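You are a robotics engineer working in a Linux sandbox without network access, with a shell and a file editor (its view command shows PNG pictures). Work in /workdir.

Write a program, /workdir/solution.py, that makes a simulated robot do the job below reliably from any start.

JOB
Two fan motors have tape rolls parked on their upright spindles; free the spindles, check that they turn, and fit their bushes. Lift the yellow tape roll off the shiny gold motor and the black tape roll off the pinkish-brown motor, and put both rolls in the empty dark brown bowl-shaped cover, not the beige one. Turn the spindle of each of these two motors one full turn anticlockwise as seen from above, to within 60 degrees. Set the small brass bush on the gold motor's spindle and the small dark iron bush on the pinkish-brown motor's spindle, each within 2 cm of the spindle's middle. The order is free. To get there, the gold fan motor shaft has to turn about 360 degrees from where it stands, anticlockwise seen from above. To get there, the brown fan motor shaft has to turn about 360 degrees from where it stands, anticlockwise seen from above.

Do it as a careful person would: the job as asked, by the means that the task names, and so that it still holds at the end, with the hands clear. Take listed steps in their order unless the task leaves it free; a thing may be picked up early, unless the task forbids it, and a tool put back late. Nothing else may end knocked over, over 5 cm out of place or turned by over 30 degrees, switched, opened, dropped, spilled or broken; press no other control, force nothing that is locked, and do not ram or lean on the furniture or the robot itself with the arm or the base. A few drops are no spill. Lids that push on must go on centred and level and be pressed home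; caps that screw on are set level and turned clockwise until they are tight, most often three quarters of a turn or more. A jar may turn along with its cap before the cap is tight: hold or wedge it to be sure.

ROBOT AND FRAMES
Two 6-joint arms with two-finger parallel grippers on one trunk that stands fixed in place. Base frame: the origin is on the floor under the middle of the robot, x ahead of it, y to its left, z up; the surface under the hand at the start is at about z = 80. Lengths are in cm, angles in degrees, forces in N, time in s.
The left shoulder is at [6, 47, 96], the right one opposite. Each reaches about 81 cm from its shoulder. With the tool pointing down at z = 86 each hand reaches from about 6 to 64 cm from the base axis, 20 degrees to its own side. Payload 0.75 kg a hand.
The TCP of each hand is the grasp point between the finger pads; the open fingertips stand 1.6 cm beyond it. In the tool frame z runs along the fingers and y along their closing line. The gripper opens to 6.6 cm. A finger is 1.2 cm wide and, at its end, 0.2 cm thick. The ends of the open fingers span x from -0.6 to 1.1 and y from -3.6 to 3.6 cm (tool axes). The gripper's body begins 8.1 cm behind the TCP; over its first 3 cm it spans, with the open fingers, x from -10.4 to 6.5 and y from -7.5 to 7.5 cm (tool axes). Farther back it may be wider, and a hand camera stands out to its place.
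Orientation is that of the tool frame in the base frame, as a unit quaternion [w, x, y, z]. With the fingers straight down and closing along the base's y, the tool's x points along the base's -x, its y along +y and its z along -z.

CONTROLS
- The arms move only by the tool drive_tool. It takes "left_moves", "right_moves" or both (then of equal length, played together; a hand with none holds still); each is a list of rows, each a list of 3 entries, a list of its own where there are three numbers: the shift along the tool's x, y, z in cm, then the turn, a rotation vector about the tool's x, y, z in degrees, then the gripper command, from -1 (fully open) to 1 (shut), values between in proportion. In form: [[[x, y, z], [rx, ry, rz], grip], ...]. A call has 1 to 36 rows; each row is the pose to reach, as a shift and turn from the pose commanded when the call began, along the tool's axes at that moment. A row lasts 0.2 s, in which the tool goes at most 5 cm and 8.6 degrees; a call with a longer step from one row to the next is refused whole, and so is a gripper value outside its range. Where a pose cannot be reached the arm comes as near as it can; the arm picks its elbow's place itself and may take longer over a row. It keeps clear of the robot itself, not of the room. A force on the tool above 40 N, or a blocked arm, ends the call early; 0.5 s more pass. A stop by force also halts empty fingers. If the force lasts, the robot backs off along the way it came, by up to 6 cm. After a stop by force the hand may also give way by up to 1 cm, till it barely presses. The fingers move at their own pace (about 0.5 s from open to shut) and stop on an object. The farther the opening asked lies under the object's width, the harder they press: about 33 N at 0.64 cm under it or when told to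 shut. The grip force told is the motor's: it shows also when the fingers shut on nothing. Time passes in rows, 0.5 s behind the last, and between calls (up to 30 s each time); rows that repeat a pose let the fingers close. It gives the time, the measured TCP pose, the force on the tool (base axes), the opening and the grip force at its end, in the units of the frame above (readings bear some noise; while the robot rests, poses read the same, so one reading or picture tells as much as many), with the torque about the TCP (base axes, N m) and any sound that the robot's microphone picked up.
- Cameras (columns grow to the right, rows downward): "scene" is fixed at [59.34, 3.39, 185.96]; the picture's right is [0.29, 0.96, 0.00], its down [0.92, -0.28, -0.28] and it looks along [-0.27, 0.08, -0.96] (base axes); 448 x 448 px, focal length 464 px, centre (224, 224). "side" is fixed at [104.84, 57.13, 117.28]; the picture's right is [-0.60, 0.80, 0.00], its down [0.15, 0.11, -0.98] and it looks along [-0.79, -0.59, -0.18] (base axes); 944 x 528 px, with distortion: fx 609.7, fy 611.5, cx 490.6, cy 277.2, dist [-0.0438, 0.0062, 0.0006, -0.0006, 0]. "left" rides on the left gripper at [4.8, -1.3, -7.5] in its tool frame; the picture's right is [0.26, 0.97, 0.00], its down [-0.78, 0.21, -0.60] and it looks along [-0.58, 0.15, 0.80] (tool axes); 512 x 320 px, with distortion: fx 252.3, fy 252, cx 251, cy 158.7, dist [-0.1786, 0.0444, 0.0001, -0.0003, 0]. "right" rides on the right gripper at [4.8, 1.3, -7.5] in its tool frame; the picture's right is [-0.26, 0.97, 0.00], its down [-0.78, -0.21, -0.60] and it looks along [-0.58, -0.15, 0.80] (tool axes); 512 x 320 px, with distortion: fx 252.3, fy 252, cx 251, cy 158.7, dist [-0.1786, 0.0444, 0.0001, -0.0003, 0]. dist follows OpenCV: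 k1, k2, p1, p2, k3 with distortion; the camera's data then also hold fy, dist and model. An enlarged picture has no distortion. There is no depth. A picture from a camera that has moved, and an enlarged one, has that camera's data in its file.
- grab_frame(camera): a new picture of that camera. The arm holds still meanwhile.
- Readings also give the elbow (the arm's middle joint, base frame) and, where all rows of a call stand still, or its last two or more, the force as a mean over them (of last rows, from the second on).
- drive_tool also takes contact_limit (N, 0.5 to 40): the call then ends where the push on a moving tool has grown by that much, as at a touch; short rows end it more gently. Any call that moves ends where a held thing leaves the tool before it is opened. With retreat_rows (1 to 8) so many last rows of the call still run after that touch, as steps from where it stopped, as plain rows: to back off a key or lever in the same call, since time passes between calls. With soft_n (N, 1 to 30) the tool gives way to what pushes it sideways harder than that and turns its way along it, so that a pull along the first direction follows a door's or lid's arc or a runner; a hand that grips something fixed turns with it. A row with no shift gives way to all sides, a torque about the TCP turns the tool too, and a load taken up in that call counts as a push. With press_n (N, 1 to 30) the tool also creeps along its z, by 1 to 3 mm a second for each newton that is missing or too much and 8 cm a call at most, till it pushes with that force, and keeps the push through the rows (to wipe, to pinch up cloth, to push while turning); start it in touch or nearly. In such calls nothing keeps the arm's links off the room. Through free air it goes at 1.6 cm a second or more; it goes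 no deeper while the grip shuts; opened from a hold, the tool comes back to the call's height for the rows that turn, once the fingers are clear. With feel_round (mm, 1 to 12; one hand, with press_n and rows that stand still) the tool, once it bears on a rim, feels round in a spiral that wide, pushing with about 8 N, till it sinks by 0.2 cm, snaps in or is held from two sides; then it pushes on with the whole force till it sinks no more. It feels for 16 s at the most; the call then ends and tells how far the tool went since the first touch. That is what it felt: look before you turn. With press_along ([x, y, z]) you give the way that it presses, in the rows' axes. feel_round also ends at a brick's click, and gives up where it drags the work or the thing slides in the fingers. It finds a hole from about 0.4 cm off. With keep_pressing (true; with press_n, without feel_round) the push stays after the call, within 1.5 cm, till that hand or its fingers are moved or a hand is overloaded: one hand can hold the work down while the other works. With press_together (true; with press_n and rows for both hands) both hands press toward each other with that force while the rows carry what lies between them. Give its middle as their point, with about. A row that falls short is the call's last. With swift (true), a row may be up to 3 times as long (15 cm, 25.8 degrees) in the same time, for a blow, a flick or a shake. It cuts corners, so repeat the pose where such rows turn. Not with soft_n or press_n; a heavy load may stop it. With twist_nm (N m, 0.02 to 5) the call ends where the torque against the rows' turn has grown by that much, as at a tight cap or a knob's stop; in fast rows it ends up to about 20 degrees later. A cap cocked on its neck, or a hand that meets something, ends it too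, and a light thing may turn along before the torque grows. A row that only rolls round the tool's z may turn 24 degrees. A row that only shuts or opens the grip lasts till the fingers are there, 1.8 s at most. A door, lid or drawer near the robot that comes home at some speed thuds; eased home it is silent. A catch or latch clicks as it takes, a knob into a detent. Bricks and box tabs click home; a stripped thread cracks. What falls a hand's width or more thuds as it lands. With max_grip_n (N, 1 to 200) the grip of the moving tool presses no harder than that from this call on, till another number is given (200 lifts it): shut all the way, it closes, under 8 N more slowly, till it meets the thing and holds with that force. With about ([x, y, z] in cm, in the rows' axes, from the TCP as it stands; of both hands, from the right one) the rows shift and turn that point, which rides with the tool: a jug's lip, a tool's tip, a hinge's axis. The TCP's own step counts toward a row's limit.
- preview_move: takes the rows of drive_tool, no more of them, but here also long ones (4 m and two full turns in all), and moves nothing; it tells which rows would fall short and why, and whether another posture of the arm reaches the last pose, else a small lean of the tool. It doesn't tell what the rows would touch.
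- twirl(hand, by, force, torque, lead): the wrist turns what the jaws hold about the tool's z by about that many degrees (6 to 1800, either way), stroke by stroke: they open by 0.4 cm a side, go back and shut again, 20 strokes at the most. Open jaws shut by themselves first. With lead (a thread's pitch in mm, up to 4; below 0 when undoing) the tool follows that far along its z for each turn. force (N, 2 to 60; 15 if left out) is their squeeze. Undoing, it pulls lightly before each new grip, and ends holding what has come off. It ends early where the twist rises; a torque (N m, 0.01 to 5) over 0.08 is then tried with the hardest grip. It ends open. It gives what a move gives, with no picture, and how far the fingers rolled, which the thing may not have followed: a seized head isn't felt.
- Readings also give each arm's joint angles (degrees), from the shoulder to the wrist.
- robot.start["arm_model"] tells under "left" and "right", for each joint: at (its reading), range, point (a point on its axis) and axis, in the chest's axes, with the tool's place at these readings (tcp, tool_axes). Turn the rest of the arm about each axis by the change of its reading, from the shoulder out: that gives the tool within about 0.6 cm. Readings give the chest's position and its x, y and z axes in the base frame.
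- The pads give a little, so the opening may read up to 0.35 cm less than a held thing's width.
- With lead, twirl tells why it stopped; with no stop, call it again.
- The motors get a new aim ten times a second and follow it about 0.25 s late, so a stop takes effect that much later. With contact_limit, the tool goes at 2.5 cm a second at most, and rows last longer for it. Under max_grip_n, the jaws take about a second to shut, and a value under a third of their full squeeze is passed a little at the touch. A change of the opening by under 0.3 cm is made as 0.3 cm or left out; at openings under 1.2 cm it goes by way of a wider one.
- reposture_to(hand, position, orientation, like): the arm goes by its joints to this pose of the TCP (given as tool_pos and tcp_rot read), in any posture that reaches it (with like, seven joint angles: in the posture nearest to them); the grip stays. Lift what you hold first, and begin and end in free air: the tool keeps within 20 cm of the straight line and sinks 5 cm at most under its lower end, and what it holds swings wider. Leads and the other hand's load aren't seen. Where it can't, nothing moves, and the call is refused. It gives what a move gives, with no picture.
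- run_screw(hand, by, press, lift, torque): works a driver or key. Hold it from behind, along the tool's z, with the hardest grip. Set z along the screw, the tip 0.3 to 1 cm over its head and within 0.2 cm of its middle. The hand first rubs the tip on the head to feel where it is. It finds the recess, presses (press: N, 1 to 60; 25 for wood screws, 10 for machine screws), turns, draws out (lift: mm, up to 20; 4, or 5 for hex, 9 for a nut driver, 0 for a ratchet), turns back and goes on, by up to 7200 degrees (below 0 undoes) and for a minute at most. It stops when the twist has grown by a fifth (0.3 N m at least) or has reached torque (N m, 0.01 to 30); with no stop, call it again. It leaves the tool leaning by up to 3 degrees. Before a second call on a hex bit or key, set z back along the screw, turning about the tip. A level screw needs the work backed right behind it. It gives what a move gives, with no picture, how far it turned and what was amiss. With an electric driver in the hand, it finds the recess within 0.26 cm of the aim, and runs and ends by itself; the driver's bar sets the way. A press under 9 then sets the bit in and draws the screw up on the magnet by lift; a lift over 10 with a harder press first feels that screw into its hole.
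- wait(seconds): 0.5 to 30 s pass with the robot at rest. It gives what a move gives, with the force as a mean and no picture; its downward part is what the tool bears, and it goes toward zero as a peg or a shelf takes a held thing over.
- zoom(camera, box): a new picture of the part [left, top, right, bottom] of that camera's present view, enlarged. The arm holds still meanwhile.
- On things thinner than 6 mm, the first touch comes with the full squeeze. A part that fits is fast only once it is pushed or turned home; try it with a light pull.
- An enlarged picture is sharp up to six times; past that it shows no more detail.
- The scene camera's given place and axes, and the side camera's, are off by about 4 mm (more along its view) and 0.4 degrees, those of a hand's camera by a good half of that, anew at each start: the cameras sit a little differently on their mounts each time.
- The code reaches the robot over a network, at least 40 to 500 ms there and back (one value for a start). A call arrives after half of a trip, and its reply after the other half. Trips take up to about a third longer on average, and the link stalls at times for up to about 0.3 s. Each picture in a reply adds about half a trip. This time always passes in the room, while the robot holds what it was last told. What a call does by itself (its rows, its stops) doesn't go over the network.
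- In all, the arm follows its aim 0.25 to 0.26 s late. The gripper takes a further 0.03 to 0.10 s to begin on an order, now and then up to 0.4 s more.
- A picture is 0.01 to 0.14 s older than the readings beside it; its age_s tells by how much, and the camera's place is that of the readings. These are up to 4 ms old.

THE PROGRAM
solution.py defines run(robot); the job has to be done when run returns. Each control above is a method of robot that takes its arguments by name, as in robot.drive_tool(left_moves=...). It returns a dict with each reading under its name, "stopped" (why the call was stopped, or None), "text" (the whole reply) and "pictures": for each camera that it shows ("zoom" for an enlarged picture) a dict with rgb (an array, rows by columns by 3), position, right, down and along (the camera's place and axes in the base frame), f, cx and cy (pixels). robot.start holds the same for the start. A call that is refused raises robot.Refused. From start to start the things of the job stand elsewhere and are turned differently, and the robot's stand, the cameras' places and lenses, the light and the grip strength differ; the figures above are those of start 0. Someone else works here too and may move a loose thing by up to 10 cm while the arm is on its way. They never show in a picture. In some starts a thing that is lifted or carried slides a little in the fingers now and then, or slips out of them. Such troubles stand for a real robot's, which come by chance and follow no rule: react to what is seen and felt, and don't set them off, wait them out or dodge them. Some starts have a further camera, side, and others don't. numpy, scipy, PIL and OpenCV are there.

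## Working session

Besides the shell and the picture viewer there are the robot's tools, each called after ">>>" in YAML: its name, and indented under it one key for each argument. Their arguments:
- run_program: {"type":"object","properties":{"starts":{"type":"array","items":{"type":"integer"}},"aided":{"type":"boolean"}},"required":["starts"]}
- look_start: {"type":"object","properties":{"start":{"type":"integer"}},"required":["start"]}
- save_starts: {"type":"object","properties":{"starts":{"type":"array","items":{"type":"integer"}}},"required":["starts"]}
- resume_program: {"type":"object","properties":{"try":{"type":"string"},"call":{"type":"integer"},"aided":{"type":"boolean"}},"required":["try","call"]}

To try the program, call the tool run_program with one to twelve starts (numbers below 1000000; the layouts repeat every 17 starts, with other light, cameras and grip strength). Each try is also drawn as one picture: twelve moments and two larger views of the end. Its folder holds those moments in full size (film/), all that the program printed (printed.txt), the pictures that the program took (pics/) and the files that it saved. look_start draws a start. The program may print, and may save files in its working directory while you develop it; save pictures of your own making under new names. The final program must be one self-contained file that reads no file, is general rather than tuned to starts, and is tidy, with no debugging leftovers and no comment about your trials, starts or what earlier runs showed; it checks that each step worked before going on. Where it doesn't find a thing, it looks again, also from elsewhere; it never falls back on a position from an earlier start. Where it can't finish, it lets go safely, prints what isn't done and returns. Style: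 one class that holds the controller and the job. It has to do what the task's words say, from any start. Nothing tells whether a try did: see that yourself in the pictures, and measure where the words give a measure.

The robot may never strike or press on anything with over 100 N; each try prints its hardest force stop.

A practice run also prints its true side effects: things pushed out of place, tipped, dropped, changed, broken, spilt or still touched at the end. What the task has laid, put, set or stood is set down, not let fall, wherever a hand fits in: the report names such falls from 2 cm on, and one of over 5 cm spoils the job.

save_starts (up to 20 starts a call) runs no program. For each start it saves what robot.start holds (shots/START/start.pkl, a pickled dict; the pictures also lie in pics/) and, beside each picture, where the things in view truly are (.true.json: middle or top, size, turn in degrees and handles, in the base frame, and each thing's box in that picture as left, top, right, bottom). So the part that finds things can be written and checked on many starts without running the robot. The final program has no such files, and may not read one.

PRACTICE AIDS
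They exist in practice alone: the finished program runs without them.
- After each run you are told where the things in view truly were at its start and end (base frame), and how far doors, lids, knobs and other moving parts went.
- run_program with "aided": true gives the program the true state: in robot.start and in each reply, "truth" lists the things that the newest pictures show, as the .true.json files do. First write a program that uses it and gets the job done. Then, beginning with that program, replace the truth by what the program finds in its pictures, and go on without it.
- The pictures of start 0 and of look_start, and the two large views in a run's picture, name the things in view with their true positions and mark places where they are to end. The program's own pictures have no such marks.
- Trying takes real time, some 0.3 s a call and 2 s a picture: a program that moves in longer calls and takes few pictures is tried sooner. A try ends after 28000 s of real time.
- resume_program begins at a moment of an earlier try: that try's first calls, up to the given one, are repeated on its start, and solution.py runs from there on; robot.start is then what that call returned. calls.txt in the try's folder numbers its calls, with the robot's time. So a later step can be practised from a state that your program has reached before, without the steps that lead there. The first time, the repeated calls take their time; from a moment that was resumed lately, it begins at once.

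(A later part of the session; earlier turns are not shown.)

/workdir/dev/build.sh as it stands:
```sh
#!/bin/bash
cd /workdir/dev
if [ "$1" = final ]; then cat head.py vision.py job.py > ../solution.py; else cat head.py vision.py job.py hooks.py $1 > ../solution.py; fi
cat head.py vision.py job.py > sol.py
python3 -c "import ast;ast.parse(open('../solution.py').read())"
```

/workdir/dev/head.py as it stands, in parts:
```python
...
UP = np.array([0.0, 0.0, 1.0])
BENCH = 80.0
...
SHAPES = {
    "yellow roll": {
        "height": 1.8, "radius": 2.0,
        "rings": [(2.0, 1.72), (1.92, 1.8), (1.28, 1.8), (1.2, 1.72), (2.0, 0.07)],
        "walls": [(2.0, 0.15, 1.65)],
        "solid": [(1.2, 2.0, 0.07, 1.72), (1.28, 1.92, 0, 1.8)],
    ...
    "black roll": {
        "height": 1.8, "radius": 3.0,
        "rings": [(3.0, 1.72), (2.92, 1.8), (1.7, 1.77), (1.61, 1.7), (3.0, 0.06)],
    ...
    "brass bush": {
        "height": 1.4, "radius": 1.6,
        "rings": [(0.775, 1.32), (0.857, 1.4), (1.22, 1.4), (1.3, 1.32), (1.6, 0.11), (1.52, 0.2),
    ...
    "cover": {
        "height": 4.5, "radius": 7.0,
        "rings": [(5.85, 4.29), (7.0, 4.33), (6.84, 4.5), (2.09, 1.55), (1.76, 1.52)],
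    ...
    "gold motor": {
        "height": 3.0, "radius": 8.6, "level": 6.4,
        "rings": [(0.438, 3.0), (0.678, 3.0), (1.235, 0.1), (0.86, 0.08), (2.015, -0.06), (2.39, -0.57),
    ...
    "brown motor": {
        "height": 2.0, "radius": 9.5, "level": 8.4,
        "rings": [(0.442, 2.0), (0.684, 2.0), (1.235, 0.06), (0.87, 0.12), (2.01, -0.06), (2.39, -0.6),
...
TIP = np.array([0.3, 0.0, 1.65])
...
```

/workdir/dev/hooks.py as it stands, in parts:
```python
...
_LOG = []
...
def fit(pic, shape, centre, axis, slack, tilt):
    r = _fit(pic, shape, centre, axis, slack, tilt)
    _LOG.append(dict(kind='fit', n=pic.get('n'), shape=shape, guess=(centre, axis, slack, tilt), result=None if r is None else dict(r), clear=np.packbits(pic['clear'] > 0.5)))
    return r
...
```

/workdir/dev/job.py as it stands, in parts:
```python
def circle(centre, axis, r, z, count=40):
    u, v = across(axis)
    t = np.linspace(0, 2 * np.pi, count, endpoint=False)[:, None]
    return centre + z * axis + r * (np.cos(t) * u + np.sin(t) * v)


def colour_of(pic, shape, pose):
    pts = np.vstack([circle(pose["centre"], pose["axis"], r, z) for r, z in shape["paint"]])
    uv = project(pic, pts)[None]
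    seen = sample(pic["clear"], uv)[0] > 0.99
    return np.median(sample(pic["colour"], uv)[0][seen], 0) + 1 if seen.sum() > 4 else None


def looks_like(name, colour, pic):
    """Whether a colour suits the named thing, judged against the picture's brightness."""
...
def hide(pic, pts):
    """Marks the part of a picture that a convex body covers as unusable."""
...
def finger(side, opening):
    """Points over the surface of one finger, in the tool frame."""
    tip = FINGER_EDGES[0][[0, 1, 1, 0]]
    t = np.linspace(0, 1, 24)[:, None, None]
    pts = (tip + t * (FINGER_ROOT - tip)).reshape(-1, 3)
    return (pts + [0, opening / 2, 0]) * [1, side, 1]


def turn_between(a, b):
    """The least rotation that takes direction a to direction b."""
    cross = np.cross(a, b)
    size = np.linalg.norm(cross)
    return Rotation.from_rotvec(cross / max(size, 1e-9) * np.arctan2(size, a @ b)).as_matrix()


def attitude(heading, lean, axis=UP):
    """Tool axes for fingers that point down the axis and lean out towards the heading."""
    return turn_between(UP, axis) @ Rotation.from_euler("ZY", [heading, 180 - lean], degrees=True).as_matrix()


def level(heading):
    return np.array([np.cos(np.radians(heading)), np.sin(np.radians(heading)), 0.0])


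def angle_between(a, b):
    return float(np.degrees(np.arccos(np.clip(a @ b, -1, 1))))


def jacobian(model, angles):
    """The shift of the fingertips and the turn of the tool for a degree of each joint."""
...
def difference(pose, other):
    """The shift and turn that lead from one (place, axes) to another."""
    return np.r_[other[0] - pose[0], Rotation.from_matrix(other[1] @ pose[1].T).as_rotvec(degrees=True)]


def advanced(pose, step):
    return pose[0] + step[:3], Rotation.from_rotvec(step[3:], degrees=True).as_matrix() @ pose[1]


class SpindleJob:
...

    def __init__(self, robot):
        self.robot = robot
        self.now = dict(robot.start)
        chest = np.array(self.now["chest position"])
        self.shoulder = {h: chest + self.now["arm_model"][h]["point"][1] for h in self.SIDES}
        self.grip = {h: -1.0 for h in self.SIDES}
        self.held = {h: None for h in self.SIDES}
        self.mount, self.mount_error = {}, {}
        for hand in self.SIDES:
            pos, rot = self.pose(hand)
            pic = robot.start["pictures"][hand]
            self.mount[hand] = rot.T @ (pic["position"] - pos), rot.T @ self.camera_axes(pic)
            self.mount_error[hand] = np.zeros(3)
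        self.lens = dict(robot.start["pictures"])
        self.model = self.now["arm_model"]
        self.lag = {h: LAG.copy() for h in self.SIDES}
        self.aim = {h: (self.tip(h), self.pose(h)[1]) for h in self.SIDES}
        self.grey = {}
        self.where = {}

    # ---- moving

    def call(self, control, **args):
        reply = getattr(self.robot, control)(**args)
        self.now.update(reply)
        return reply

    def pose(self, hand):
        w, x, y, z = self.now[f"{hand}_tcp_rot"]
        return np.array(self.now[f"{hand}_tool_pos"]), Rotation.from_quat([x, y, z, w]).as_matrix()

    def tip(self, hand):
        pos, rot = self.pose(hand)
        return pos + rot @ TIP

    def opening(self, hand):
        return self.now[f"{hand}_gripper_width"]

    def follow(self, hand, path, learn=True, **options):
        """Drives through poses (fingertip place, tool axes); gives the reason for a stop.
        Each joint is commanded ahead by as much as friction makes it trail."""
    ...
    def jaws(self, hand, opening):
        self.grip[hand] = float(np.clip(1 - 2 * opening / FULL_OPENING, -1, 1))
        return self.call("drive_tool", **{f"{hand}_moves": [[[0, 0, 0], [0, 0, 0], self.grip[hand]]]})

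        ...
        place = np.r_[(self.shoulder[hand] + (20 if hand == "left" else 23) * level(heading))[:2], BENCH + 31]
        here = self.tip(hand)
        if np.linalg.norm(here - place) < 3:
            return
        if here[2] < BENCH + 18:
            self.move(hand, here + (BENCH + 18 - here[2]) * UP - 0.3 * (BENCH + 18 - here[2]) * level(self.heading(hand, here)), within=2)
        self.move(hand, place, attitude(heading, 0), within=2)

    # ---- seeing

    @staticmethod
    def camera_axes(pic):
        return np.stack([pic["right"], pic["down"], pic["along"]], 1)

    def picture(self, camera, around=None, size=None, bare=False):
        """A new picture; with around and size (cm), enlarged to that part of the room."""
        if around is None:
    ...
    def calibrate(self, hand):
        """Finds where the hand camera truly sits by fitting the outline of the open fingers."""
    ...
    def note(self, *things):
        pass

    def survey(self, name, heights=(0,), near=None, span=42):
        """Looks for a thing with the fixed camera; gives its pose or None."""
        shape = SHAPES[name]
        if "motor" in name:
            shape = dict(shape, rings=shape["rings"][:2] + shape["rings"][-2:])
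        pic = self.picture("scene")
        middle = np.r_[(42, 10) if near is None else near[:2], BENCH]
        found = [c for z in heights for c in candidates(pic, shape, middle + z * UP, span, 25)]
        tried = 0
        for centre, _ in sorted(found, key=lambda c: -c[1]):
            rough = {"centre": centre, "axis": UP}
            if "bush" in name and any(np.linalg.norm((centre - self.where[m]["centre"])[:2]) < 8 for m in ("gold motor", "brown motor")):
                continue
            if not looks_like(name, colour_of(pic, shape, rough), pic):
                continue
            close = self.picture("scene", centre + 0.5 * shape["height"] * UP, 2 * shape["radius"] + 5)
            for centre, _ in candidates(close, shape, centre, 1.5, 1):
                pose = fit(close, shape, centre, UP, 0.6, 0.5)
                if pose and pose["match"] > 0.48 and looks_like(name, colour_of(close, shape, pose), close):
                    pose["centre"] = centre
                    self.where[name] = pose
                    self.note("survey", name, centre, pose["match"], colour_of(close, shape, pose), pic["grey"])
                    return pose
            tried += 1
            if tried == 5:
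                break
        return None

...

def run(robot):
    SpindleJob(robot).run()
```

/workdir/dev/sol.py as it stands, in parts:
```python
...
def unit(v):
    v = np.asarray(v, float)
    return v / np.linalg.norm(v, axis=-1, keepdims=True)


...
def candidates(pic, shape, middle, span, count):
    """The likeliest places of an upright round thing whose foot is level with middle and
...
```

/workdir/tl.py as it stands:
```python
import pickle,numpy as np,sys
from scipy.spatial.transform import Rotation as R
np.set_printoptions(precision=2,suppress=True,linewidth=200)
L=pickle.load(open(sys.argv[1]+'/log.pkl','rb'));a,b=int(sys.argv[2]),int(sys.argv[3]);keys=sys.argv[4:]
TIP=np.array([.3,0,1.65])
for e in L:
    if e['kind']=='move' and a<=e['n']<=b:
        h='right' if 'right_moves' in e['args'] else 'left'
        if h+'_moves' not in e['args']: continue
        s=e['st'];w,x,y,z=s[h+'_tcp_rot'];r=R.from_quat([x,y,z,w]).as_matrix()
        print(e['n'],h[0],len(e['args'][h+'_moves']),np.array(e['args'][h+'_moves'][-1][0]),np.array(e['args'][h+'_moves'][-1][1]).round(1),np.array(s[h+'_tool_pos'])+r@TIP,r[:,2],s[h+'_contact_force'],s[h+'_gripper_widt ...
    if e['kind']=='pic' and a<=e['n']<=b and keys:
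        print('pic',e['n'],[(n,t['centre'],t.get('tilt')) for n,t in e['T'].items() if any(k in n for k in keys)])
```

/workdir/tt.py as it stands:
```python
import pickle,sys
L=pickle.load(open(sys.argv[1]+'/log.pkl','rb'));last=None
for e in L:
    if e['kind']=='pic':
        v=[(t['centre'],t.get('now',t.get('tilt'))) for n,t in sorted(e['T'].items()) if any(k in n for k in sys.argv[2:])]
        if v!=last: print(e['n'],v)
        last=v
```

```bash
cd /workdir && python3 - <<'E'
import re
s=open('dev/job.py').read()
a=s.index('    def __init__(self, robot):'); 
head=s[:a]
body='''    def __init__(self, robot):
        self.robot = robot
        self.now = dict(robot.start)
        self.model = self.now["arm_model"]
        chest = np.array(self.now["chest position"])
        self.shoulder = {h: chest + self.model[h]["point"][1] for h in self.SIDES}
        self.aim = {h: (self.tip(h), self.pose(h)[1]) for h in self.SIDES}
        self.lag = {h: LAG.copy() for h in self.SIDES}
        self.grip = {h: -1.0 for h in self.SIDES}
        self.held = {h: None for h in self.SIDES}
        self.lens = dict(robot.start["pictures"])
        self.mount, self.mount_error, self.grey = {}, {}, {}
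        for hand in self.SIDES:
            pos, rot = self.pose(hand)
            pic = self.lens[hand]
            self.mount[hand] = rot.T @ (pic["position"] - pos), rot.T @ self.camera_axes(pic)
            self.mount_error[hand] = np.zeros(3)
        self.where = {}
        self.offset = {h: np.zeros(3) for h in self.SIDES}
        self.spindle = {}
        self.turned = {h: 0.0 for h in self.SIDES}
        self.lifted = set()
        self.cover_side = None

    # ---- moving

    def call(self, control, **args):
        reply = getattr(self.robot, control)(**args)
        self.now.update(reply)
        return reply

    def pose(self, hand):
        w, x, y, z = self.now[f"{hand}_tcp_rot"]
        return np.array(self.now[f"{hand}_tool_pos"]), Rotation.from_quat([x, y, z, w]).as_matrix()

    def tip(self, hand):
        pos, rot = self.pose(hand)
        return pos + rot @ TIP

    def opening(self, hand):
        return self.now[f"{hand}_gripper_width"]

    def follow(self, hand, path, touching=False, planar=False):
        """Drives through poses (fingertip place, tool axes). Each joint is commanded ahead by as
        much as friction makes it trail; planar leaves the joints that work sideways at rest."""
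        model, (middle, band) = self.model[hand], self.lag[hand]
        last, aims = (self.tip(hand), self.pose(hand)[1]), [self.aim[hand]]
        angles = np.array(self.now[f"{hand}_joint angles"])[JOINTS]
        way, pending = np.zeros(6), np.zeros(6)
        working = PITCHING if planar else np.ones(6, bool)
        resting = np.where(working, np.linalg.solve(jacobian(model, angles), difference(last, aims[0])), middle)
        for pose in path:
            moves = jacobian(model, angles)
            change = np.linalg.solve(moves, difference(last, pose))
            angles, pending, last = angles + change, pending + change, pose
            way = np.where(working & (abs(pending) > LEAST), np.sign(pending), way)
            pending[way * pending > 0] = 0
            aim = advanced(pose, moves @ np.where(way == 0, resting, middle + way * band))
            step = difference(aims[-1], aim)
            count = int(max(np.linalg.norm(step[:3]) / 4.5, np.linalg.norm(step[3:]) / 8.4)) + 1
            aims += [advanced(aims[-1], step * (k + 1) / count) for k in range(count)]
        for first in range(1, len(aims), 36):
            tip, rot = self.aim[hand]
            rows = [[(rot.T @ (place - axes @ TIP - tip) + TIP).tolist(),
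                     Rotation.from_matrix(rot.T @ axes).as_rotvec(degrees=True).tolist(), self.grip[hand]]
                    for place, axes in aims[first:first + 36]]
            stopped = self.call("drive_tool", **{f"{hand}_moves": rows})["stopped"]
            reached = self.tip(hand), self.pose(hand)[1]
            self.aim[hand] = reached if stopped else aims[first:first + 36][-1]
            self.check_hold(hand)
            if stopped:
                raise RuntimeError(f"the {hand} hand was stopped: {stopped}")
        if not touching:
            trail = np.linalg.solve(moves, difference(reached, self.aim[hand]))
            self.trails(hand, way, trail, angles)
            surprise = abs(way) * np.clip(trail - middle - way * band, -1, 1)
            middle += 0.4 * surprise
            band[:] = np.maximum(band + 0.12 * way * surprise, 0.5 * LAG[1])

    def trails(self, *things):
        pass

    def check_hold(self, hand):
        held = self.held[hand]
        if held and self.opening(hand) < 0.5 * SHAPES[held["name"]]["radius"]:
            self.held[hand] = None
            raise RuntimeError(f"the {held['name']} slipped out of the fingers")

    def line(self, hand, tip, axes, pace=4.0):
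        start, rot = self.tip(hand), self.pose(hand)[1]
        turn = Rotation.from_matrix(axes @ rot.T).as_rotvec()
        count = 1.5 * max(np.linalg.norm(tip - start) / pace, np.degrees(np.linalg.norm(turn)) / 8)
        count = int(np.clip(np.ceil(count), 1, 36))
        ease = [t * t * (3 - 2 * t) for t in np.arange(1, count + 1) / count]
        return [(start + t * (tip - start), Rotation.from_rotvec(t * turn).as_matrix() @ rot) for t in ease]

    def move(self, hand, tip, axes=None, within=1.0, pace=4.0, touching=False):
        """Takes the fingertips to a place, correcting till they are within so much of it."""
        axes = self.pose(hand)[1] if axes is None else axes
        for _ in range(3 if touching else 7):
            self.follow(hand, self.line(hand, tip, axes, pace), touching)
            miss = np.linalg.norm(self.tip(hand) - tip)
            if miss < within:
                return
        if miss > within + 0.5:
            raise RuntimeError(f"the {hand} hand stays {miss:.1f} cm short")

    def swivel(self, hand, distance):
        """Shifts the fingertips a little to the arm's left by turning its first joint alone."""
        pivot, start, rot = self.shoulder[hand], self.tip(hand), self.pose(hand)[1]
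        left, radius = level(self.heading(hand, start) + 90), np.linalg.norm((start - pivot)[:2])
        for _ in range(4):
            short = distance - (self.tip(hand) - start) @ left
            if abs(short) < 0.025:
                break
            turn = Rotation.from_rotvec(short / radius * UP).as_matrix()
            self.follow(hand, [(pivot + turn @ (self.tip(hand) - pivot), turn @ self.pose(hand)[1])] * 2)

    def travel(self, hand, tip, axes, height, within=1.0):
        """Moves to a place by a way that keeps the fingertips at least at a height."""
        here = self.tip(hand)
        if np.linalg.norm((tip - here)[:2]) > 3:
            if here[2] < height - 0.5:
                self.move(hand, np.r_[here[:2], height], within=1.5)
            if tip[2] < height - 0.5:
                self.move(hand, np.r_[tip[:2], height], axes, within=1.5)
        self.move(hand, tip, axes, within)

    def jaws(self, hand, opening):
        grip = float(np.clip(1 - 2 * opening / FULL_OPENING, -1, 1))
        if grip != self.grip[hand]:
            self.grip[hand] = grip
            self.call("drive_tool", **{f"{hand}_moves": [[[0, 0, 0], [0, 0, 0], grip]]})

    def heading(self, hand, place):
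        out = place - self.shoulder[hand]
        return float(np.degrees(np.arctan2(out[1], out[0])))

    def stretch(self, hand, tip, axes):
        """How far the wrist is from the shoulder in this pose."""
        return np.linalg.norm(tip - axes @ (TIP + [0, 0, WRIST]) - self.shoulder[hand])

    def lean_for(self, hand, tip, swing=0):
        """The least outward lean that brings a place within easy reach."""
        for lean in range(0, MOST_LEAN, 2):
            if self.stretch(hand, tip, attitude(self.heading(hand, tip) + swing, lean)) <= EASY_REACH:
                return lean
        return MOST_LEAN

    def hover(self, hand, tip):
        """Takes the open hand over the things on the bench to a place to look from."""
        self.travel(hand, tip, attitude(self.heading(hand, tip), self.lean_for(hand, tip)), BENCH + 14)
        self.jaws(hand, FULL_OPENING)

    def park(self, hand):
        """Takes a hand up and out of the fixed camera's view of the bench."""
        place = np.r_[(self.shoulder[hand] + (20 if hand == "left" else 23) * level(20))[:2], BENCH + 31]
        here = self.tip(hand)
        if np.linalg.norm(here - place) < 3:
            return
        if here[2] < BENCH + 13:
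            self.move(hand, np.r_[here[:2], BENCH + 14], within=2)
        self.move(hand, place, attitude(20, 0), within=2)

'''
a=s.index('    # ---- seeing'); b=s.index('    def survey(self')
seeing=s[a:b]
rest='''    def survey(self, name, camera="scene", heights=None, near=None, span=42):
        """Searches a camera's view of the bench for an upright thing; gives its pose or None."""
        shape = SHAPES[name]
        if "motor" in name:
            shape = dict(shape, rings=shape["rings"][:2] + shape["rings"][-2:])
        pic = self.picture(camera)
        middle = np.r_[(42, 10) if near is None else near[:2], BENCH]
        found = [c for z in heights or [shape.get("level", 0)] for c in candidates(pic, shape, middle + z * UP, span, 25)]
        motors = [pose["centre"] for other, pose in self.where.items() if "motor" in other and "bush" in name]
        places = [c for c, _ in sorted(found, key=lambda c: -c[1])
                  if all(np.linalg.norm((c - m)[:2]) > 8 for m in motors)
                  and looks_like(name, colour_of(pic, shape, {"centre": c, "axis": UP}), pic)]
        for place in places[:5]:
            close = self.picture(camera, place + 0.5 * shape["height"] * UP, 2 * shape["radius"] + 5)
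            for centre, _ in candidates(close, shape, place, 1.5, 1):
                pose = fit(close, shape, centre, UP, 0.6, 0.5 if camera == "scene" else 3)
                if pose and pose["match"] > 0.48 and looks_like(name, colour_of(close, shape, pose), close):
                    self.note("survey", name, centre, pose["match"], colour_of(close, shape, pose), pic["grey"])
                    return dict(pose, centre=centre)
        return None

    def locate(self, name):
        """Where a thing is, roughly: as last seen, else by the fixed camera, else by the hands'."""
        if name not in self.where:
            pose = self.survey(name)
            if pose is None:
                for hand in self.SIDES:
                    self.park(hand)
                pose = self.survey(name)
            self.where[name] = self.need(pose, name)
        return self.where[name]["centre"]

    def spot(self, pic, name, guess, span, tilt=4.0, shape=None, slack=0.4):
        """The pose of a thing in a hand picture, within span of a guess, or None."""
        shape = shape or SHAPES[name]
        starts = [guess["centre"]]
        if span:
            starts += [c for c, _ in candidates(pic, shape, guess["centre"], span, 3)]
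        poses = [fit(pic, shape, c, guess["axis"], slack, tilt) for c in starts]
        poses = [p for p in poses if p and p["match"] > 0.42 and p["in_view"] > 0.2]
        best = max(poses, key=lambda p: p["match"], default=None)
        if best:
            self.note("spot", name, best["centre"], np.degrees(best["axis"][:2]), best["match"], best["in_view"], colour_of(pic, shape, best), pic["grey"])
        return best

    def need(self, pose, name):
        if pose is None:
            self.where.pop(name, None)
            raise RuntimeError(f"the {name} is not where it was looked for")
        return pose

    def spindle_shape(self, motor, load=None):
        shape = dict(SHAPES[motor])
        shape["marks"] = [(0.44, shape["height"]), (0.7, shape["height"])]
        if load:
            shape["solid"] = shape["solid"] + SHAPES[load]["solid"]
        return shape

    def view_motor(self, hand, load=None):
        """Looks at this hand's whole motor; gives its pose and the picture."""
        motor = self.SIDES[hand][0]
        place = self.locate(motor)
        self.hover(hand, place - 7 * level(self.heading(hand, place)) + 9 * UP)
        self.calibrate(hand)
        pic = self.picture(hand)
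        pose = self.spot(pic, motor, {"centre": place, "axis": UP}, 4, shape=self.spindle_shape(motor, load))
        return self.need(pose, motor), pic

    def view_spindle(self, hand, guess, span=1.2, tilt=1.5, load=None):
        """Looks closely at the spindle under the hand, and at what the hand holds."""
        motor = self.SIDES[hand][0]
        pic = self.picture(hand, guess["centre"] + (0.55 * SHAPES[motor]["height"] + 0.3) * UP, 8.5)
        held = self.held[hand] and self.in_hand(hand, pic)
        pose = self.spot(pic, motor, guess, span, tilt, self.spindle_shape(motor, load))
        self.spindle[hand] = self.need(pose, motor)
        return pose, held, pic

    def in_hand(self, hand, pic):
        """Measures the held thing in the tool frame and hides it in the picture."""
        self.check_hold(hand)
        held = self.held[hand]
        pos, rot = pic["tool"]
        guess = {"centre": pos + rot @ held["centre"], "axis": rot @ held["axis"]}
        pose = self.spot(pic, held["name"], guess, 0, tilt=6, slack=0.6)
        if pose:
            held["centre"], held["axis"] = rot.T @ (pose["centre"] - pos), rot.T @ pose["axis"]
            self.note("in hand", held["centre"], np.degrees(held["axis"][:2]))
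        shape, shown = SHAPES[held["name"]], pose or guess
        hide(pic, np.vstack([circle(shown["centre"], shown["axis"], r, z) for r, z in shape["rings"]]))
        return shown

    # ---- handling

    def clearance(self, name, tip, axes, opening):
        """The least room between the gripper in a pose and the known things but the named one."""
        pts = np.vstack([finger(side, opening) for side in (-1, 1)] + [GRIPPER_BODY])
        pts = tip + (pts - TIP) @ axes.T
        room = np.inf
        for other, pose in self.where.items():
            r = np.linalg.norm((pts - pose["centre"])[:, :2], axis=1)
            for radius, height in SHAPES[other]["bulk"] if other != name else ():
                room = min(room, np.maximum(r - radius, pts[:, 2] - pose["centre"][2] - height).min())
        return room

    def best_grip(self, hand, name, place, least_lean):
        """The heading and lean at which the hand reaches a thing and has most room."""
        out, opening = self.heading(hand, place), SHAPES[name]["opening"]

        def cost(choice):
            axes = attitude(out + choice[0], choice[1])
            room = self.clearance(name, place - self.offset[hand] + 0.3 * UP, axes, opening)
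            far = self.stretch(hand, place + 2 * UP, axes) - EASY_REACH
            return 4 * max(1.5 - room, 0) + max(far, 0) + 10 * max(far - 3, 0) + abs(choice[0]) / 60 + choice[1] / 15

        swing, lean = min(((s, l) for s in range(-90, 91, 15) for l in range(least_lean, MOST_LEAN + 1, 2)), key=cost)
        self.note("grip", swing, lean, cost((swing, lean)))
        return out + swing, lean

    def pick(self, hand, name, pose, heading, lean, clear):
        """Grips a thing across its outside and lifts it along its axis by clear."""
        shape = SHAPES[name]
        for _ in range(3):
            self.move(hand, pose["centre"] + clear * pose["axis"], attitude(heading, lean, pose["axis"]), within=0.3)
            pic = self.picture(hand, pose["centre"] + 0.5 * shape["height"] * UP, 2 * shape["radius"] + 2.5)
            last, pose = pose, self.need(self.spot(pic, name, pose, 1.5, tilt=2), name)
            if np.linalg.norm(pose["centre"] - last["centre"]) < 0.8 and angle_between(pose["axis"], last["axis"]) < 2.5:
                break
        axes = attitude(heading, lean, pose["axis"])
        self.jaws(hand, shape["opening"])
        self.move(hand, pose["centre"] + (shape["height"] + 0.5) * pose["axis"], axes, within=0.2, pace=1.5)
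        self.move(hand, pose["centre"] + (0.35 + 0.008 * lean) * pose["axis"], axes, within=0.3, pace=0.5, touching=True)
        pos, rot = self.pose(hand)
        self.jaws(hand, 0)
        self.note("gripped", name, self.opening(hand))
        if not 1.2 * shape["radius"] < self.opening(hand) < 2 * shape["radius"] + 0.3:
            self.jaws(hand, shape["opening"])
            self.need(None, name)
        self.held[hand] = {"name": name, "centre": rot.T @ (pose["centre"] - pos) * [1, 0, 1], "axis": rot.T @ pose["axis"]}
        self.where.pop(name, None)
        self.lifted.add(name)
        self.move(hand, self.tip(hand) + clear * UP, axes, pace=1.0)
        return pose

    def fetch(self, hand, name, least_lean):
        """Picks a loose thing up from the bench."""
        place = self.locate(name) + self.offset[hand]
        self.hover(hand, place - 3 * level(self.heading(hand, place)) + 12 * UP)
        pic = self.picture(hand, place, 14)
        pose = self.need(self.spot(pic, name, {"centre": place, "axis": UP}, 4, tilt=2), name)
        heading, lean = self.best_grip(hand, name, pose["centre"], least_lean)
        self.move(hand, pose["centre"] + 7 * UP, attitude(heading, lean, pose["axis"]))
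        self.jaws(hand, SHAPES[name]["opening"])
        self.pick(hand, name, pose, heading, lean, 3.0)

    def carrying(self, hand, centre, axis, heading):
        """The hand pose that puts the held thing at centre along axis."""
        held = self.held[hand]
        axes = attitude(heading, np.degrees(np.arctan2(-held["axis"][0], -held["axis"][2])), axis)
        axes = turn_between(axes @ held["axis"], axis) @ axes
        return centre + axes @ (TIP - held["centre"]), axes

    def release(self, hand, rise):
        name, self.held[hand] = self.held[hand]["name"], None
        self.jaws(hand, SHAPES[name]["opening"] - 0.4)
        self.move(hand, self.tip(hand) + rise * UP, pace=1.5)

    # ---- the job

    def stow_roll(self, hand):
        motor, roll, _ = self.SIDES[hand]
        cover = self.locate("cover")
        towards = self.heading(hand, cover)
        if self.cover_side is None:
            side = towards
        else:
            side = self.cover_side + 180
            towards += (side - towards + 90) % 180 - 90
        offset = (5.2 - SHAPES[roll]["radius"]) * level(side)
        lean = self.lean_for(hand, cover + offset + 7 * UP)
        if not self.held[hand] and roll in self.lifted:
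            self.fetch(hand, roll, lean)
        elif not self.held[hand]:
            pose, pic = self.view_motor(hand, roll)
            pose = self.need(self.spot(pic, roll, pose, 1.5, tilt=0.5), roll)
            lean = max(lean, self.lean_for(hand, pose["centre"] + 4 * UP))
            pose = self.pick(hand, roll, pose, self.heading(hand, pose["centre"]), lean, SHAPES[motor]["height"] + 1.0)
            self.offset[hand] = pose["centre"] - self.locate(motor)
        cover = cover + self.offset[hand]
        self.travel(hand, *self.carrying(hand, cover - 5.5 * level(towards) + 8 * UP, UP, towards), BENCH + 10)
        pic = self.picture(hand)
        self.in_hand(hand, pic)
        cover = self.need(self.spot(pic, "cover", {"centre": cover, "axis": UP}, 0, tilt=2, slack=1.2), "cover")
        axis = cover["axis"]
        offset = turn_between(UP, axis) @ offset
        self.move(hand, *self.carrying(hand, cover["centre"] + 0.7 * offset + 5.6 * axis, axis, towards), within=0.3)
        self.in_hand(hand, self.picture(hand))
        path = [self.carrying(hand, cover["centre"] + share * offset + height * axis, axis, towards)
                for share, height in ((0.7, 5.2), (0.72, 4.6), (0.8, 4.0), (0.95, 3.5), (1, 3.0), (1, 2.4), (1, 2.0), (1, 1.8))]
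        self.follow(hand, path, touching=True)
        self.note("placed", self.tip(hand) - path[-1][0], self.now[f"{hand}_contact_force"])
        self.release(hand, 8)
        self.cover_side = side
        self.jaws(hand, FULL_OPENING)
        pic = self.picture(hand)
        self.spot(pic, roll, {"centre": cover["centre"] + offset + 1.4 * axis, "axis": axis}, 3, tilt=12, slack=0.8)

    def turn_spindle(self, hand):
        motor = self.SIDES[hand][0]
        top = SHAPES[motor]["height"]
        pose, _ = self.view_motor(hand)
        heading = self.heading(hand, pose["centre"])
        lean = self.lean_for(hand, pose["centre"] + (top + 1) * UP, 45)
        self.move(hand, pose["centre"] + (top + 1.5) * pose["axis"], attitude(heading, lean, pose["axis"]), within=0.3)
        self.jaws(hand, 4.0)
        pose = self.view_spindle(hand, pose)[0]
        axis, hold = pose["axis"], pose["centre"] + (top - 1.2) * pose["axis"]
        self.move(hand, hold, attitude(heading, lean, axis), within=0.2, pace=1.0)
        while self.turned[hand] < 345:
            stroke = min(92, 362 - self.turned[hand])
            self.move(hand, hold, attitude(heading - stroke / 2, lean, axis), within=0.12)
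            self.jaws(hand, 0)
            self.note("spindle", self.opening(hand), self.now[f"{hand}_contact_force"])
            if not 1.0 < self.opening(hand) < 1.9:
                raise RuntimeError(f"the fingers missed the {motor}'s spindle")
            tip, before = self.tip(hand), self.pose(hand)[1]
            try:
                self.follow(hand, [(tip, Rotation.from_rotvec(a * axis, degrees=True).as_matrix() @ before)
                                   for a in np.linspace(0, stroke, 19)[1:]], touching=True)
            finally:
                self.turned[hand] += Rotation.from_matrix(self.pose(hand)[1] @ before.T).as_rotvec(degrees=True) @ axis
                self.note("turned", self.turned[hand], self.opening(hand), self.now[f"{hand}_contact_force"], self.tip(hand) - tip)
                self.jaws(hand, 4.0)
        self.move(hand, hold + 3 * axis, attitude(heading, lean, axis), pace=1.5)
        self.view_spindle(hand, pose)

    def bush_offset(self, hand, span=0.0):
        """How far the held bush's foot is from the spindle's top: outwards, to the left and up."""
        spindle, bush, _ = self.view_spindle(hand, self.spindle[hand], span, 1.0 if span else 0.3)
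        axis, top = spindle["axis"], SHAPES[self.SIDES[hand][0]]["height"]
        left = unit(np.cross(axis, level(self.heading(hand, spindle["centre"]))))
        offset = np.array([np.cross(left, axis), left, axis]) @ (bush["centre"] - spindle["centre"] - top * axis)
        self.note("offset", offset, np.degrees(np.array([np.cross(left, axis), left]) @ bush["axis"]))
        return offset

    def over_spindle(self, hand, out, up, tilt):
        """The hand pose that holds the bush's foot so far out from the spindle's top and above it,
        with its near edge dipped by tilt."""
        spindle = self.spindle[hand]
        top, heading = SHAPES[self.SIDES[hand][0]]["height"], self.heading(hand, spindle["centre"])
        axis = Rotation.from_rotvec(-tilt * level(heading + 90), degrees=True).apply(spindle["axis"])
        return self.carrying(hand, spindle["centre"] + top * spindle["axis"] + out * level(heading) + up * UP, axis, heading)

    def thread(self, hand):
        """Hooks the tilted bush over the spindle's near edge, slides it home and rights it.
        Tells whether the spindle has entered."""
        self.move(hand, *self.over_spindle(hand, -HOOK, 0.6, HOOK_TILT), within=0.35, pace=0.8)
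        for _ in range(4):
            out, aside, up = self.bush_offset(hand)
            if abs(aside) < 0.05:
                break
            self.swivel(hand, -aside)
        tip, axes = self.tip(hand), self.pose(hand)[1]
        foot = tip + axes @ (self.held[hand]["centre"] - TIP)
        heading = self.heading(hand, tip)
        stages = [(out + t * (-HOOK - out), up + t * (-0.3 - up), 0) for t in np.linspace(0, 1, 5)[1:]]
        stages += [(HOOK * (2 * t - 1), -0.3 - 0.15 * t, 0) for t in np.linspace(0, 1, 7)[1:]]
        stages += [(HOOK * (1 - t), -0.45 - 0.5 * t, HOOK_TILT * t) for t in np.linspace(0, 1, 8)[1:]]
        path = []
        for along, height, righted in stages:
            turn = Rotation.from_rotvec(righted * level(heading + 90), degrees=True).as_matrix()
            path.append((foot + (along - out) * level(heading) + (height - up) * UP + turn @ (tip - foot), turn @ axes))
        self.follow(hand, path, touching=True, planar=True)
        after = self.bush_offset(hand)
        self.note("THREAD", np.array([out, aside, up]), "->", after, self.now[f"{hand}_contact_force"])
        return after[2] < -0.3 and np.hypot(*after[:2]) < 0.2

    def fit_bush(self, hand):
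        motor, _, bush = self.SIDES[hand]
        top = SHAPES[motor]["height"]
        if hand not in self.spindle:
            self.spindle[hand] = self.view_motor(hand)[0]
        if not self.held[hand]:
            place = self.spindle[hand]["centre"]
            self.fetch(hand, bush, self.lean_for(hand, place + (top + 1) * UP))
        self.travel(hand, *self.over_spindle(hand, -0.6, 1.4, HOOK_TILT), self.spindle[hand]["centre"][2] + top + 1.4)
        self.bush_offset(hand, 0.8)
        for _ in range(5):
            if self.thread(hand):
                break
            self.move(hand, *self.over_spindle(hand, -0.4, 1.0, 0.5 * HOOK_TILT), within=0.5, pace=0.8)
            self.bush_offset(hand)
        else:
            raise RuntimeError(f"the {bush} does not go on to the spindle")
        self.follow(hand, self.line(hand, *self.over_spindle(hand, 0, 0.1 - top, 0), pace=0.6), touching=True)
        self.note("seated", self.now[f"{hand}_contact_force"])
        self.release(hand, top + 1)
        spindle, _, pic = self.view_spindle(hand, self.spindle[hand], 0, 0.5, bush)
        pose = self.need(self.spot(pic, bush, spindle, 0, tilt=1), bush)
        self.note("SEAT", pose["centre"] - spindle["centre"])

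    def attempt(self, step, hand):
        """Tries a step till it works, looking afresh after each trouble."""
        for _ in range(4):
            try:
                step(hand)
                return True
            except (RuntimeError, self.robot.Refused) as trouble:
                print(f"{trouble}; trying again")
                self.note("TROUBLE", trouble)
                try:
                    if not self.held[hand]:
                        self.jaws(hand, max(self.opening(hand), 4.0))
                    self.park(hand)
                except RuntimeError as trouble:
                    self.note("TROUBLE", trouble)
        return False

    def run(self):
        for hand in self.SIDES:
            self.park(hand)
        for name in ("gold motor", "brown motor", "cover", "brass bush", "iron bush"):
            self.locate(name)
        for hand in self.SIDES:
            for step in (self.stow_roll, self.turn_spindle, self.fit_bush):
                if not self.attempt(step, hand):
                    print("not done:", step.__name__, hand)
            self.park(hand)


def run(robot):
    SpindleJob(robot).run()
'''
open('dev/job.py','w').write(head+body+seeing+rest)
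h=open('dev/head.py').read()
h=h.replace('''"height": 1.8, "radius": 2.0,''','''"height": 1.8, "radius": 2.0, "opening": 5.2, "bulk": [(2.0, 1.8)],''')
h=h.replace('''"height": 1.8, "radius": 3.0,''','''"height": 1.8, "radius": 3.0, "opening": 6.6, "bulk": [(3.0, 1.8)],''')
h=h.replace('''"height": 1.4, "radius": 1.6,''','''"height": 1.4, "radius": 1.6, "opening": 4.2, "bulk": [(1.6, 1.4)],''')
h=h.replace('''"height": 4.5, "radius": 7.0,''','''"height": 4.5, "radius": 7.0, "bulk": [(7.0, 4.5)],''')
h=h.replace('''"radius": 8.6, "level": 6.4,''','''"radius": 8.6, "level": 6.4, "bulk": [(8.6, -3.2), (7.4, -1.5), (5.5, 0), (3.0, 3.0)],''')
h=h.replace('''"radius": 9.5, "level": 8.4,''','''"radius": 9.5, "level": 8.4, "bulk": [(9.5, -4.6), (8.2, -2.0), (6.0, 0), (3.0, 2.0)],''')
h=h[:h.index('FULL_OPENING')]+'''GRIPPER_BODY = np.array([[x, y, -8.1] for x in np.linspace(-10.4, 6.5, 7) for y in np.linspace(-7.5, 7.5, 7)]
                        + [[x, y, -6.5] for x in (3.5, 6.5) for y in (-3, 0, 3)])
FULL_OPENING = 6.6

# The arm: the wrist's distance behind the TCP, how far it may go from the shoulder with ease,
# and the greatest lean of the tool.
WRIST = 20.0
EASY_REACH = 56.0
MOST_LEAN = 36

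# The six joints among the readings and those of them that work in the arm's upright plane; the
# middle and half width of the band in which friction lets each trail its command (first
# guesses); and the least move worth asking of each.
JOINTS = [0, 1, 3, 4, 5, 6]
PITCHING = np.array([False, True, True, False, True, False])
LAG = np.array([[0.0, -0.55, -0.05, 0.0, 0.0, 0.0], [0.13, 1.2, 0.43, 0.22, 0.22, 0.2]])
LEAST = np.array([0.02, 0.1, 0.05, 0.05, 0.05, 0.1])

# A bush meets its spindle this far short of the middle and tilted by so much.
HOOK = 0.3
HOOK_TILT = 10.0

'''
open('dev/head.py','w').write(h)
k=open('dev/hooks.py').read()
k=k.replace("def run(robot):","SpindleJob.trails = lambda self, hand, way, trail, angles: _LOG.append(dict(kind='trail', n=self._n, hand=hand, way=way, trail=trail, angles=angles))\ndef run(robot):")
open('dev/hooks.py','w').write(k)
E
dev/build.sh && mv tl.py tt.py mz.py dev/ && python3 -c "
import sys;sys.path.insert(0,'dev');import sol"
```

```text
(no output)
```

>>> run_program:
  starts: [3,4]
  aided: true

```text
start 3: the program ran to its end; ended at 283 s after 187 calls; force stops 0; side effects: none; picture: runs/012_start3/film.png
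truly, at the start (base frame, cm): yellow tape roll middle [53.5, 30.2, 87.3], turned -90.0 degrees; cover top [30.8, 6.0, 80.4], turned 5.0 degrees; insulating tape roll middle [48.0, -12.0, 89.3], turned -90.0 degrees; gold fan motor shaft middle [53.5, 30.2, 87.9], turned to 0.0 degrees (shut 0.0, open 360.0); brown fan motor shaft middle [48.0, -12.0, 89.5], turned to 0.0 degrees (shut 0.0, open 360.0); brass shaft bush middle [36.4, 17.2, 80.7], turned 91.0 degrees; gold fan motor middle [53.5, 30.2, 83.3], turned -70.0 degrees; iron shaft bush middle [22.8, -13.5, 80.7], turned 2.0 degrees; brown fan motor middle [48.0, -12.0, 84.2], turned -90.0 degrees; yellow screwdriver middle [33.5, 27.3, 81.2], turned 85.0 degrees; scorched motor cover middle [30.8, 6.0, 82.2], turned 5.0 degrees; teal nose pliers middle [35.0, 36.5, 80.8], turned -5.0 degrees; teal nose pliers handle middle [33.3, 38.8, 81.6], turned to 1.0 degrees (shut 0.0, open 34.0); red nose pliers middle [35.5, 39.5, 80.5], turned -15.0 degrees; red nose pliers handle middle [34.6, 41.9, 80.5], turned to 2.0 degrees (shut 0.0, open 34.0); slate fan motor shaft middle [51.8, 50.5, 92.0], turned to 0.0 degrees (shut 0.0, open 360.0)
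truly, at the end (base frame, cm): yellow tape roll middle [28.5, 3.5, 82.0], turned 166.0 degrees; cover top [30.4, 5.8, 80.4], turned 3.0 degrees; insulating tape roll middle [31.8, 7.7, 82.4], turned -69.0 degrees; gold fan motor shaft middle [53.5, 30.1, 87.9], turned to 353.7 degrees (shut 0.0, open 360.0); brown fan motor shaft middle [48.0, -11.9, 89.5], turned to 364.4 degrees (shut 0.0, open 360.0); brass shaft bush middle [53.5, 30.1, 87.1], turned 98.0 degrees; gold fan motor middle [53.5, 30.1, 83.3], turned -70.0 degrees; iron shaft bush middle [48.0, -11.9, 89.1], turned -22.0 degrees; brown fan motor middle [48.0, -11.9, 84.2], turned -90.0 degrees; water bottle middle [34.7, 64.7, 94.9], turned -30.0 degrees; pink combination pliers middle [32.8, 50.6, 80.7], turned -19.0 degrees; pink combination pliers handle middle [31.7, 53.9, 80.7], turned to 5.0 degrees (shut 0.0, open 34.0); slate fan motor shaft middle [51.8, 50.5, 92.0], turned to 0.0 degrees (shut 0.0, open 360.0); teal nose pliers handle middle [33.3, 38.8, 81.6], turned to 1.0 degrees (shut 0.0, open 34.0); red nose pliers handle middle [34.6, 41.9, 80.5], turned to 2.0 degrees (shut 0.0, open 34.0); red nose pliers middle [35.5, 39.5, 80.5], turned -15.0 degrees
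truly, parts that move: gold fan motor shaft turns from 0 (shut) to 360 (open) degrees: 0 at the start, 0 to 371.2 on the way, 353.7 at the end; brown fan motor shaft turns from 0 (shut) to 360 (open) degrees: 0 at the start, 0 to 371.7 on the way, 364.4 at the end; teal nose pliers handle turns from 0 (shut) to 34 (open) degrees: 1 at the start, 1 to 1 on the way, 1 at the end; red nose pliers handle turns from 0 (shut) to 34 (open) degrees: 2 at the start, 2 to 2 on the way, 2 at the end; slate fan motor shaft turns from 0 (shut) to 360 (open) degrees: 0 at the start, 0 to 0 on the way, 0 at the end; pink combination pliers handle turns from 0 (shut) to 34 (open) degrees: 5 at the start, 5 to 5 on the way, 5 at the end; tool drawer slides from 0 (shut) to 300 (open) mm: 0 at the start, 0 to 0 on the way, 0 at the end; capacitor drawer slides from 0 (shut) to 300 (open) mm: 0 at the start, 0 to 0 on the way, 0 at the end
the brass bush is not where it was looked for; trying again

start 4: the program ran to its end; ended at 332 s after 189 calls; force stops 0; side effects: none; picture: runs/012_start4/film.png
truly, at the start (base frame, cm): yellow tape roll middle [53.5, 30.2, 87.3], turned -90.0 degrees; cover top [37.0, 9.0, 80.4], turned -90.0 degrees; insulating tape roll middle [48.0, -12.0, 89.3], turned -90.0 degrees; gold fan motor shaft middle [53.5, 30.2, 87.9], turned to 0.0 degrees (shut 0.0, open 360.0); brown fan motor shaft middle [48.0, -12.0, 89.5], turned to 0.0 degrees (shut 0.0, open 360.0); brass shaft bush middle [23.2, 9.7, 80.7], turned -156.0 degrees; gold fan motor middle [53.5, 30.2, 83.3], turned -70.0 degrees; iron shaft bush middle [29.1, -1.9, 80.7], turned -67.0 degrees; brown fan motor middle [48.0, -12.0, 84.2], turned -90.0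 degrees; scorched motor cover middle [37.0, 9.0, 82.2], turned -90.0 degrees; yellow screwdriver middle [33.5, 27.3, 81.2], turned 85.0 degrees; teal nose pliers middle [35.0, 36.5, 80.8], turned -5.0 degrees; teal nose pliers handle middle [33.3, 38.8, 81.6], turned to 1.0 degrees (shut 0.0, open 34.0); red nose pliers middle [35.5, 39.5, 80.5], turned -15.0 degrees; red nose pliers handle middle [34.6, 41.9, 80.5], turned to 2.0 degrees (shut 0.0, open 34.0); threading wire middle [59.3, 17.9, 80.5], turned -90.0 degrees
truly, at the end (base frame, cm): yellow tape roll middle [34.8, 6.3, 82.1], turned 180.0 degrees; cover top [36.4, 8.9, 80.4], turned -92.0 degrees; insulating tape roll middle [37.2, 10.8, 82.3], turned -70.0 degrees; gold fan motor shaft middle [53.6, 30.1, 87.9], turned to 360.0 degrees (shut 0.0, open 360.0); brown fan motor shaft middle [48.0, -12.0, 89.5], turned to 380.1 degrees (shut 0.0, open 360.0); brass shaft bush middle [48.0, -12.0, 89.1], turned 170.0 degrees; gold fan motor middle [53.6, 30.1, 83.3], turned -70.0 degrees; iron shaft bush middle [53.6, 30.1, 87.1], turned 51.0 degrees; brown fan motor middle [48.0, -12.0, 84.2], turned -90.0 degrees; bottle cap middle [34.7, 64.7, 109.3], turned -30.0 degrees; water bottle middle [34.7, 64.7, 94.9], turned -30.0 degrees; pink combination pliers handle middle [31.7, 53.9, 80.7], turned to 5.0 degrees (shut 0.0, open 34.0); pink combination pliers middle [32.8, 50.6, 80.7], turned -19.0 degrees; slate fan motor shaft middle [51.8, 50.5, 92.0], turned to 0.0 degrees (shut 0.0, open 360.0); teal nose pliers handle middle [33.3, 38.8, 81.6], turned to 1.0 degrees (shut 0.0, open 34.0); red nose pliers handle middle [34.6, 41.9, 80.5], turned to 2.0 degrees (shut 0.0, open 34.0)
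truly, parts that move: gold fan motor shaft turns from 0 (shut) to 360 (open) degrees: 0 at the start, 0 to 369.3 on the way, 360 at the end; brown fan motor shaft turns from 0 (shut) to 360 (open) degrees: 0 at the start, 0 to 380.2 on the way, 380.1 at the end; teal nose pliers handle turns from 0 (shut) to 34 (open) degrees: 1 at the start, 1 to 1 on the way, 1 at the end; red nose pliers handle turns from 0 (shut) to 34 (open) degrees: 2 at the start, 2 to 2 on the way, 2 at the end; pink combination pliers handle turns from 0 (shut) to 34 (open) degrees: 5 at the start, 5 to 5 on the way, 5 at the end; slate fan motor shaft turns from 0 (shut) to 360 (open) degrees: 0 at the start, 0 to 0 on the way, 0 at the end; tool drawer slides from 0 (shut) to 300 (open) mm: 0 at the start, 0 to 0 on the way, 0 at the end; capacitor drawer slides from 0 (shut) to 300 (open) mm: 0 at the start, 0 to 0 on the way, 0 at the end
the iron bush is not where it was looked for; trying again
```

```bash
cd /workdir && grep -E "survey|TROUB|THREAD|SEAT|grip |placed|spot (iron|brass) bush" runs/012_start4/notes.txt | cut -c1-200 | head -70; echo; grep -E "TROUB|THREAD|SEAT|grip |placed|offset|spot cover|gripped" runs/012_start3/notes.txt | cut -c1-200; python3 dev/tt.py runs/012_start4 bush | head -8
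```

```text
[4 7s] survey gold motor [53.70 30.70 86.40] 0.78 [177 149 118] 86.00
[6 7s] survey brown motor [48.00 -11.90 88.40] 0.82 [118 92.92 88.69] 86.00
[8 7s] survey cover [37.16 9.56 80.00] 0.80 [125 102 96.77] 86.00
[10 7s] survey brass bush [23.31 10.28 80.00] 0.74 [172 153 111] 86.00
[12 7s] survey iron bush [29.19 -1.39 80.00] 0.69 [92.34 83.48 70.84] 86.00
[29 40s] placed [-0.07 0.16 0.06] [3.9, 4.2, 7.4]
[68 116s] spot iron bush [28.77 -2.49 79.94] [2.46 -0.41] 0.52 1.00 [98.40 82.99 64.72] 80.00
[68 116s] grip 0 4 0.27
[72 120s] TROUBLE the iron bush is not where it was looked for
[77 128s] survey iron bush [27.15 5.73 80.00] 0.72 [92.12 85.10 73.46] 86.00
[81 136s] spot iron bush [23.09 9.23 80.13] [0.64 -0.00] 0.70 0.69 [149 123 89.19] 80.00
[81 136s] grip 0 10 4.78
[87 144s] spot iron bush [23.18 9.05 80.19] [2.82 0.63] 0.79 1.00 [116 92.61 66.95] 80.00
[96 158s] spot iron bush [47.16 -12.55 92.45] [-5.39 -8.05] 0.79 0.77 [136 113 80.14] 80.00
[98 160s] spot iron bush [47.40 -12.51 91.26] [-5.51 -8.45] 0.78 0.76 [126 105 74.58] 80.00
[100 162s] spot iron bush [47.51 -12.71 91.17] [-5.40 -8.32] 0.78 0.76 [122 101 71.61] 80.00
[102 167s] spot iron bush [47.92 -12.30 89.51] [1.75 -2.64] 0.72 0.75 [125 104 73.37] 80.00
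[102 167s] THREAD [-0.49 0.01 0.72] -> [0.05 -0.00 -1.07] [-18.0, -12.7, -3.5]
[106 172s] spot iron bush [47.79 -12.26 88.43] [2.62 -1.31] 0.62 1.00 [141 122 92.72] 80.00
[106 172s] SEAT [0.02 0.02 -0.12]
[127 208s] placed [0.03 -0.05 0.24] [4.4, -4.5, 10.6]
[167 289s] spot brass bush [26.82 6.07 79.42] [1.31 -0.25] 0.69 1.00 [145 139 128] 82.00
[167 289s] grip -90 0 1.50
[171 297s] spot brass bush [27.11 6.11 80.06] [1.87 -1.54] 0.73 1.00 [64.09 59.94 51.62] 82.00
[179 313s] spot brass bush [52.60 30.58 90.58] [-6.63 4.02] 0.77 0.76 [61.41 54.77 45.92] 82.00
[181 315s] spot brass bush [53.21 30.57 89.80] [-7.33 3.57] 0.71 0.75 [60.25 53.96 45.22] 82.00
[183 320s] spot brass bush [53.53 30.41 88.18] [2.24 0.17] 0.71 0.74 [60.00 54.53 47.79] 82.00
[183 320s] THREAD [-0.34 0.02 0.54] -> [-0.00 0.01 -1.26] [-22.4, 7.8, -1.9]
[187 326s] spot brass bush [53.41 30.36 86.54] [2.15 0.30] 0.55 1.00 [76.39 72.77 63.52] 82.00
[187 326s] SEAT [0.01 0.00 0.14]

[25 25s] gripped black roll 5.84
[29 30s] spot cover [30.91 6.52 80.02] [0.56 -0.39] 0.76 0.25 [93.69 77.42 78.53] 71.00
[33 35s] placed [0.14 0.01 -0.06] [2.3, 5.5, 6.2]
[70 103s] grip 0 6 0.40
[77 112s] gripped iron bush 2.31
[81 118s] offset [-0.81 0.29 0.86] [-9.01 -0.66]
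[83 119s] offset [-0.18 -0.07 0.32] [-9.10 0.19]
[86 122s] offset [-0.11 -0.04 0.36] [-9.29 -0.09]
[88 126s] offset [0.02 0.01 -0.96] [1.08 -0.67]
[88 126s] THREAD [-0.11 -0.04 0.36] -> [0.02 0.01 -0.96] [-18.0, -16.8, -3.3]
[92 130s] SEAT [0.03 0.03 -0.10]
[105 149s] gripped yellow roll 3.63
[109 156s] spot cover [30.24 6.51 79.91] [1.53 1.12] 0.68 0.39 [93.73 79.46 78.76] 74.00
[112 160s] placed [-0.03 0.02 0.06] [2.4, -1.8, 6.3]
[154 234s] grip -45 0 0.75
[158 239s] TROUBLE the brass bush is not where it was looked for
[166 253s] grip 0 0 0.00
[173 261s] gripped brass bush 2.31
[177 266s] offset [-0.50 -0.20 1.54] [-10.47 1.77]
[179 268s] offset [-0.32 0.00 0.63] [-9.90 0.09]
[181 272s] offset [-0.03 0.03 -1.03] [0.23 -0.19]
[181 272s] THREAD [-0.32 0.00 0.63] -> [-0.03 0.03 -1.03] [-18.7, 7.0, -2.8]
[185 277s] SEAT [-0.01 -0.00 0.08]
3 [([23.2, 9.7, 80.7], 0), ([29.1, -1.9, 80.7], 0)]
72 [([23.2, 9.7, 80.7], 0), ([27.0, 5.2, 80.7], 0)]
96 [([47.1, -12.3, 93.1], 11), ([27.0, 5.2, 80.7], 0)]
98 [([47.3, -12.2, 92.0], 11), ([27.0, 5.2, 80.7], 0)]
100 [([47.5, -12.4, 91.9], 11), ([27.0, 5.2, 80.7], 0)]
102 [([48.0, -12.0, 90.1], 2), ([27.0, 5.2, 80.7], 0)]
106 [([48.0, -12.0, 89.1], 0), ([27.0, 5.2, 80.7], 0)]
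179 [([48.0, -12.0, 89.1], 0), ([52.5, 30.4, 91.3], 10)]
```

```bash
cd /workdir && ls runs/012_start4 runs/012_start4/film | head -40; python3 - <<'E'
s=open('dev/job.py').read()
old='''        best = max(poses, key=lambda p: p["match"], default=None)
'''
new='''        best = max(poses, key=lambda p: p["match"] - 0.08 * np.linalg.norm((p["centre"] - guess["centre"])[:2]), default=None)
'''
assert old in s
s=s.replace(old,new)
open('dev/job.py','w').write(s)
E
dev/build.sh
```

```text
runs/012_start4:
calls.txt
film
film.png
log.pkl
notes.txt
pics
printed.txt
solution.py

runs/012_start4/film:
00_0s.png
01_10s.png
02_24s.png
03_45s.png
04_68s.png
05_93s.png
06_111s.png
07_136s.png
08_172s.png
09_214s.png
10_270s.png
11_332s.png
```

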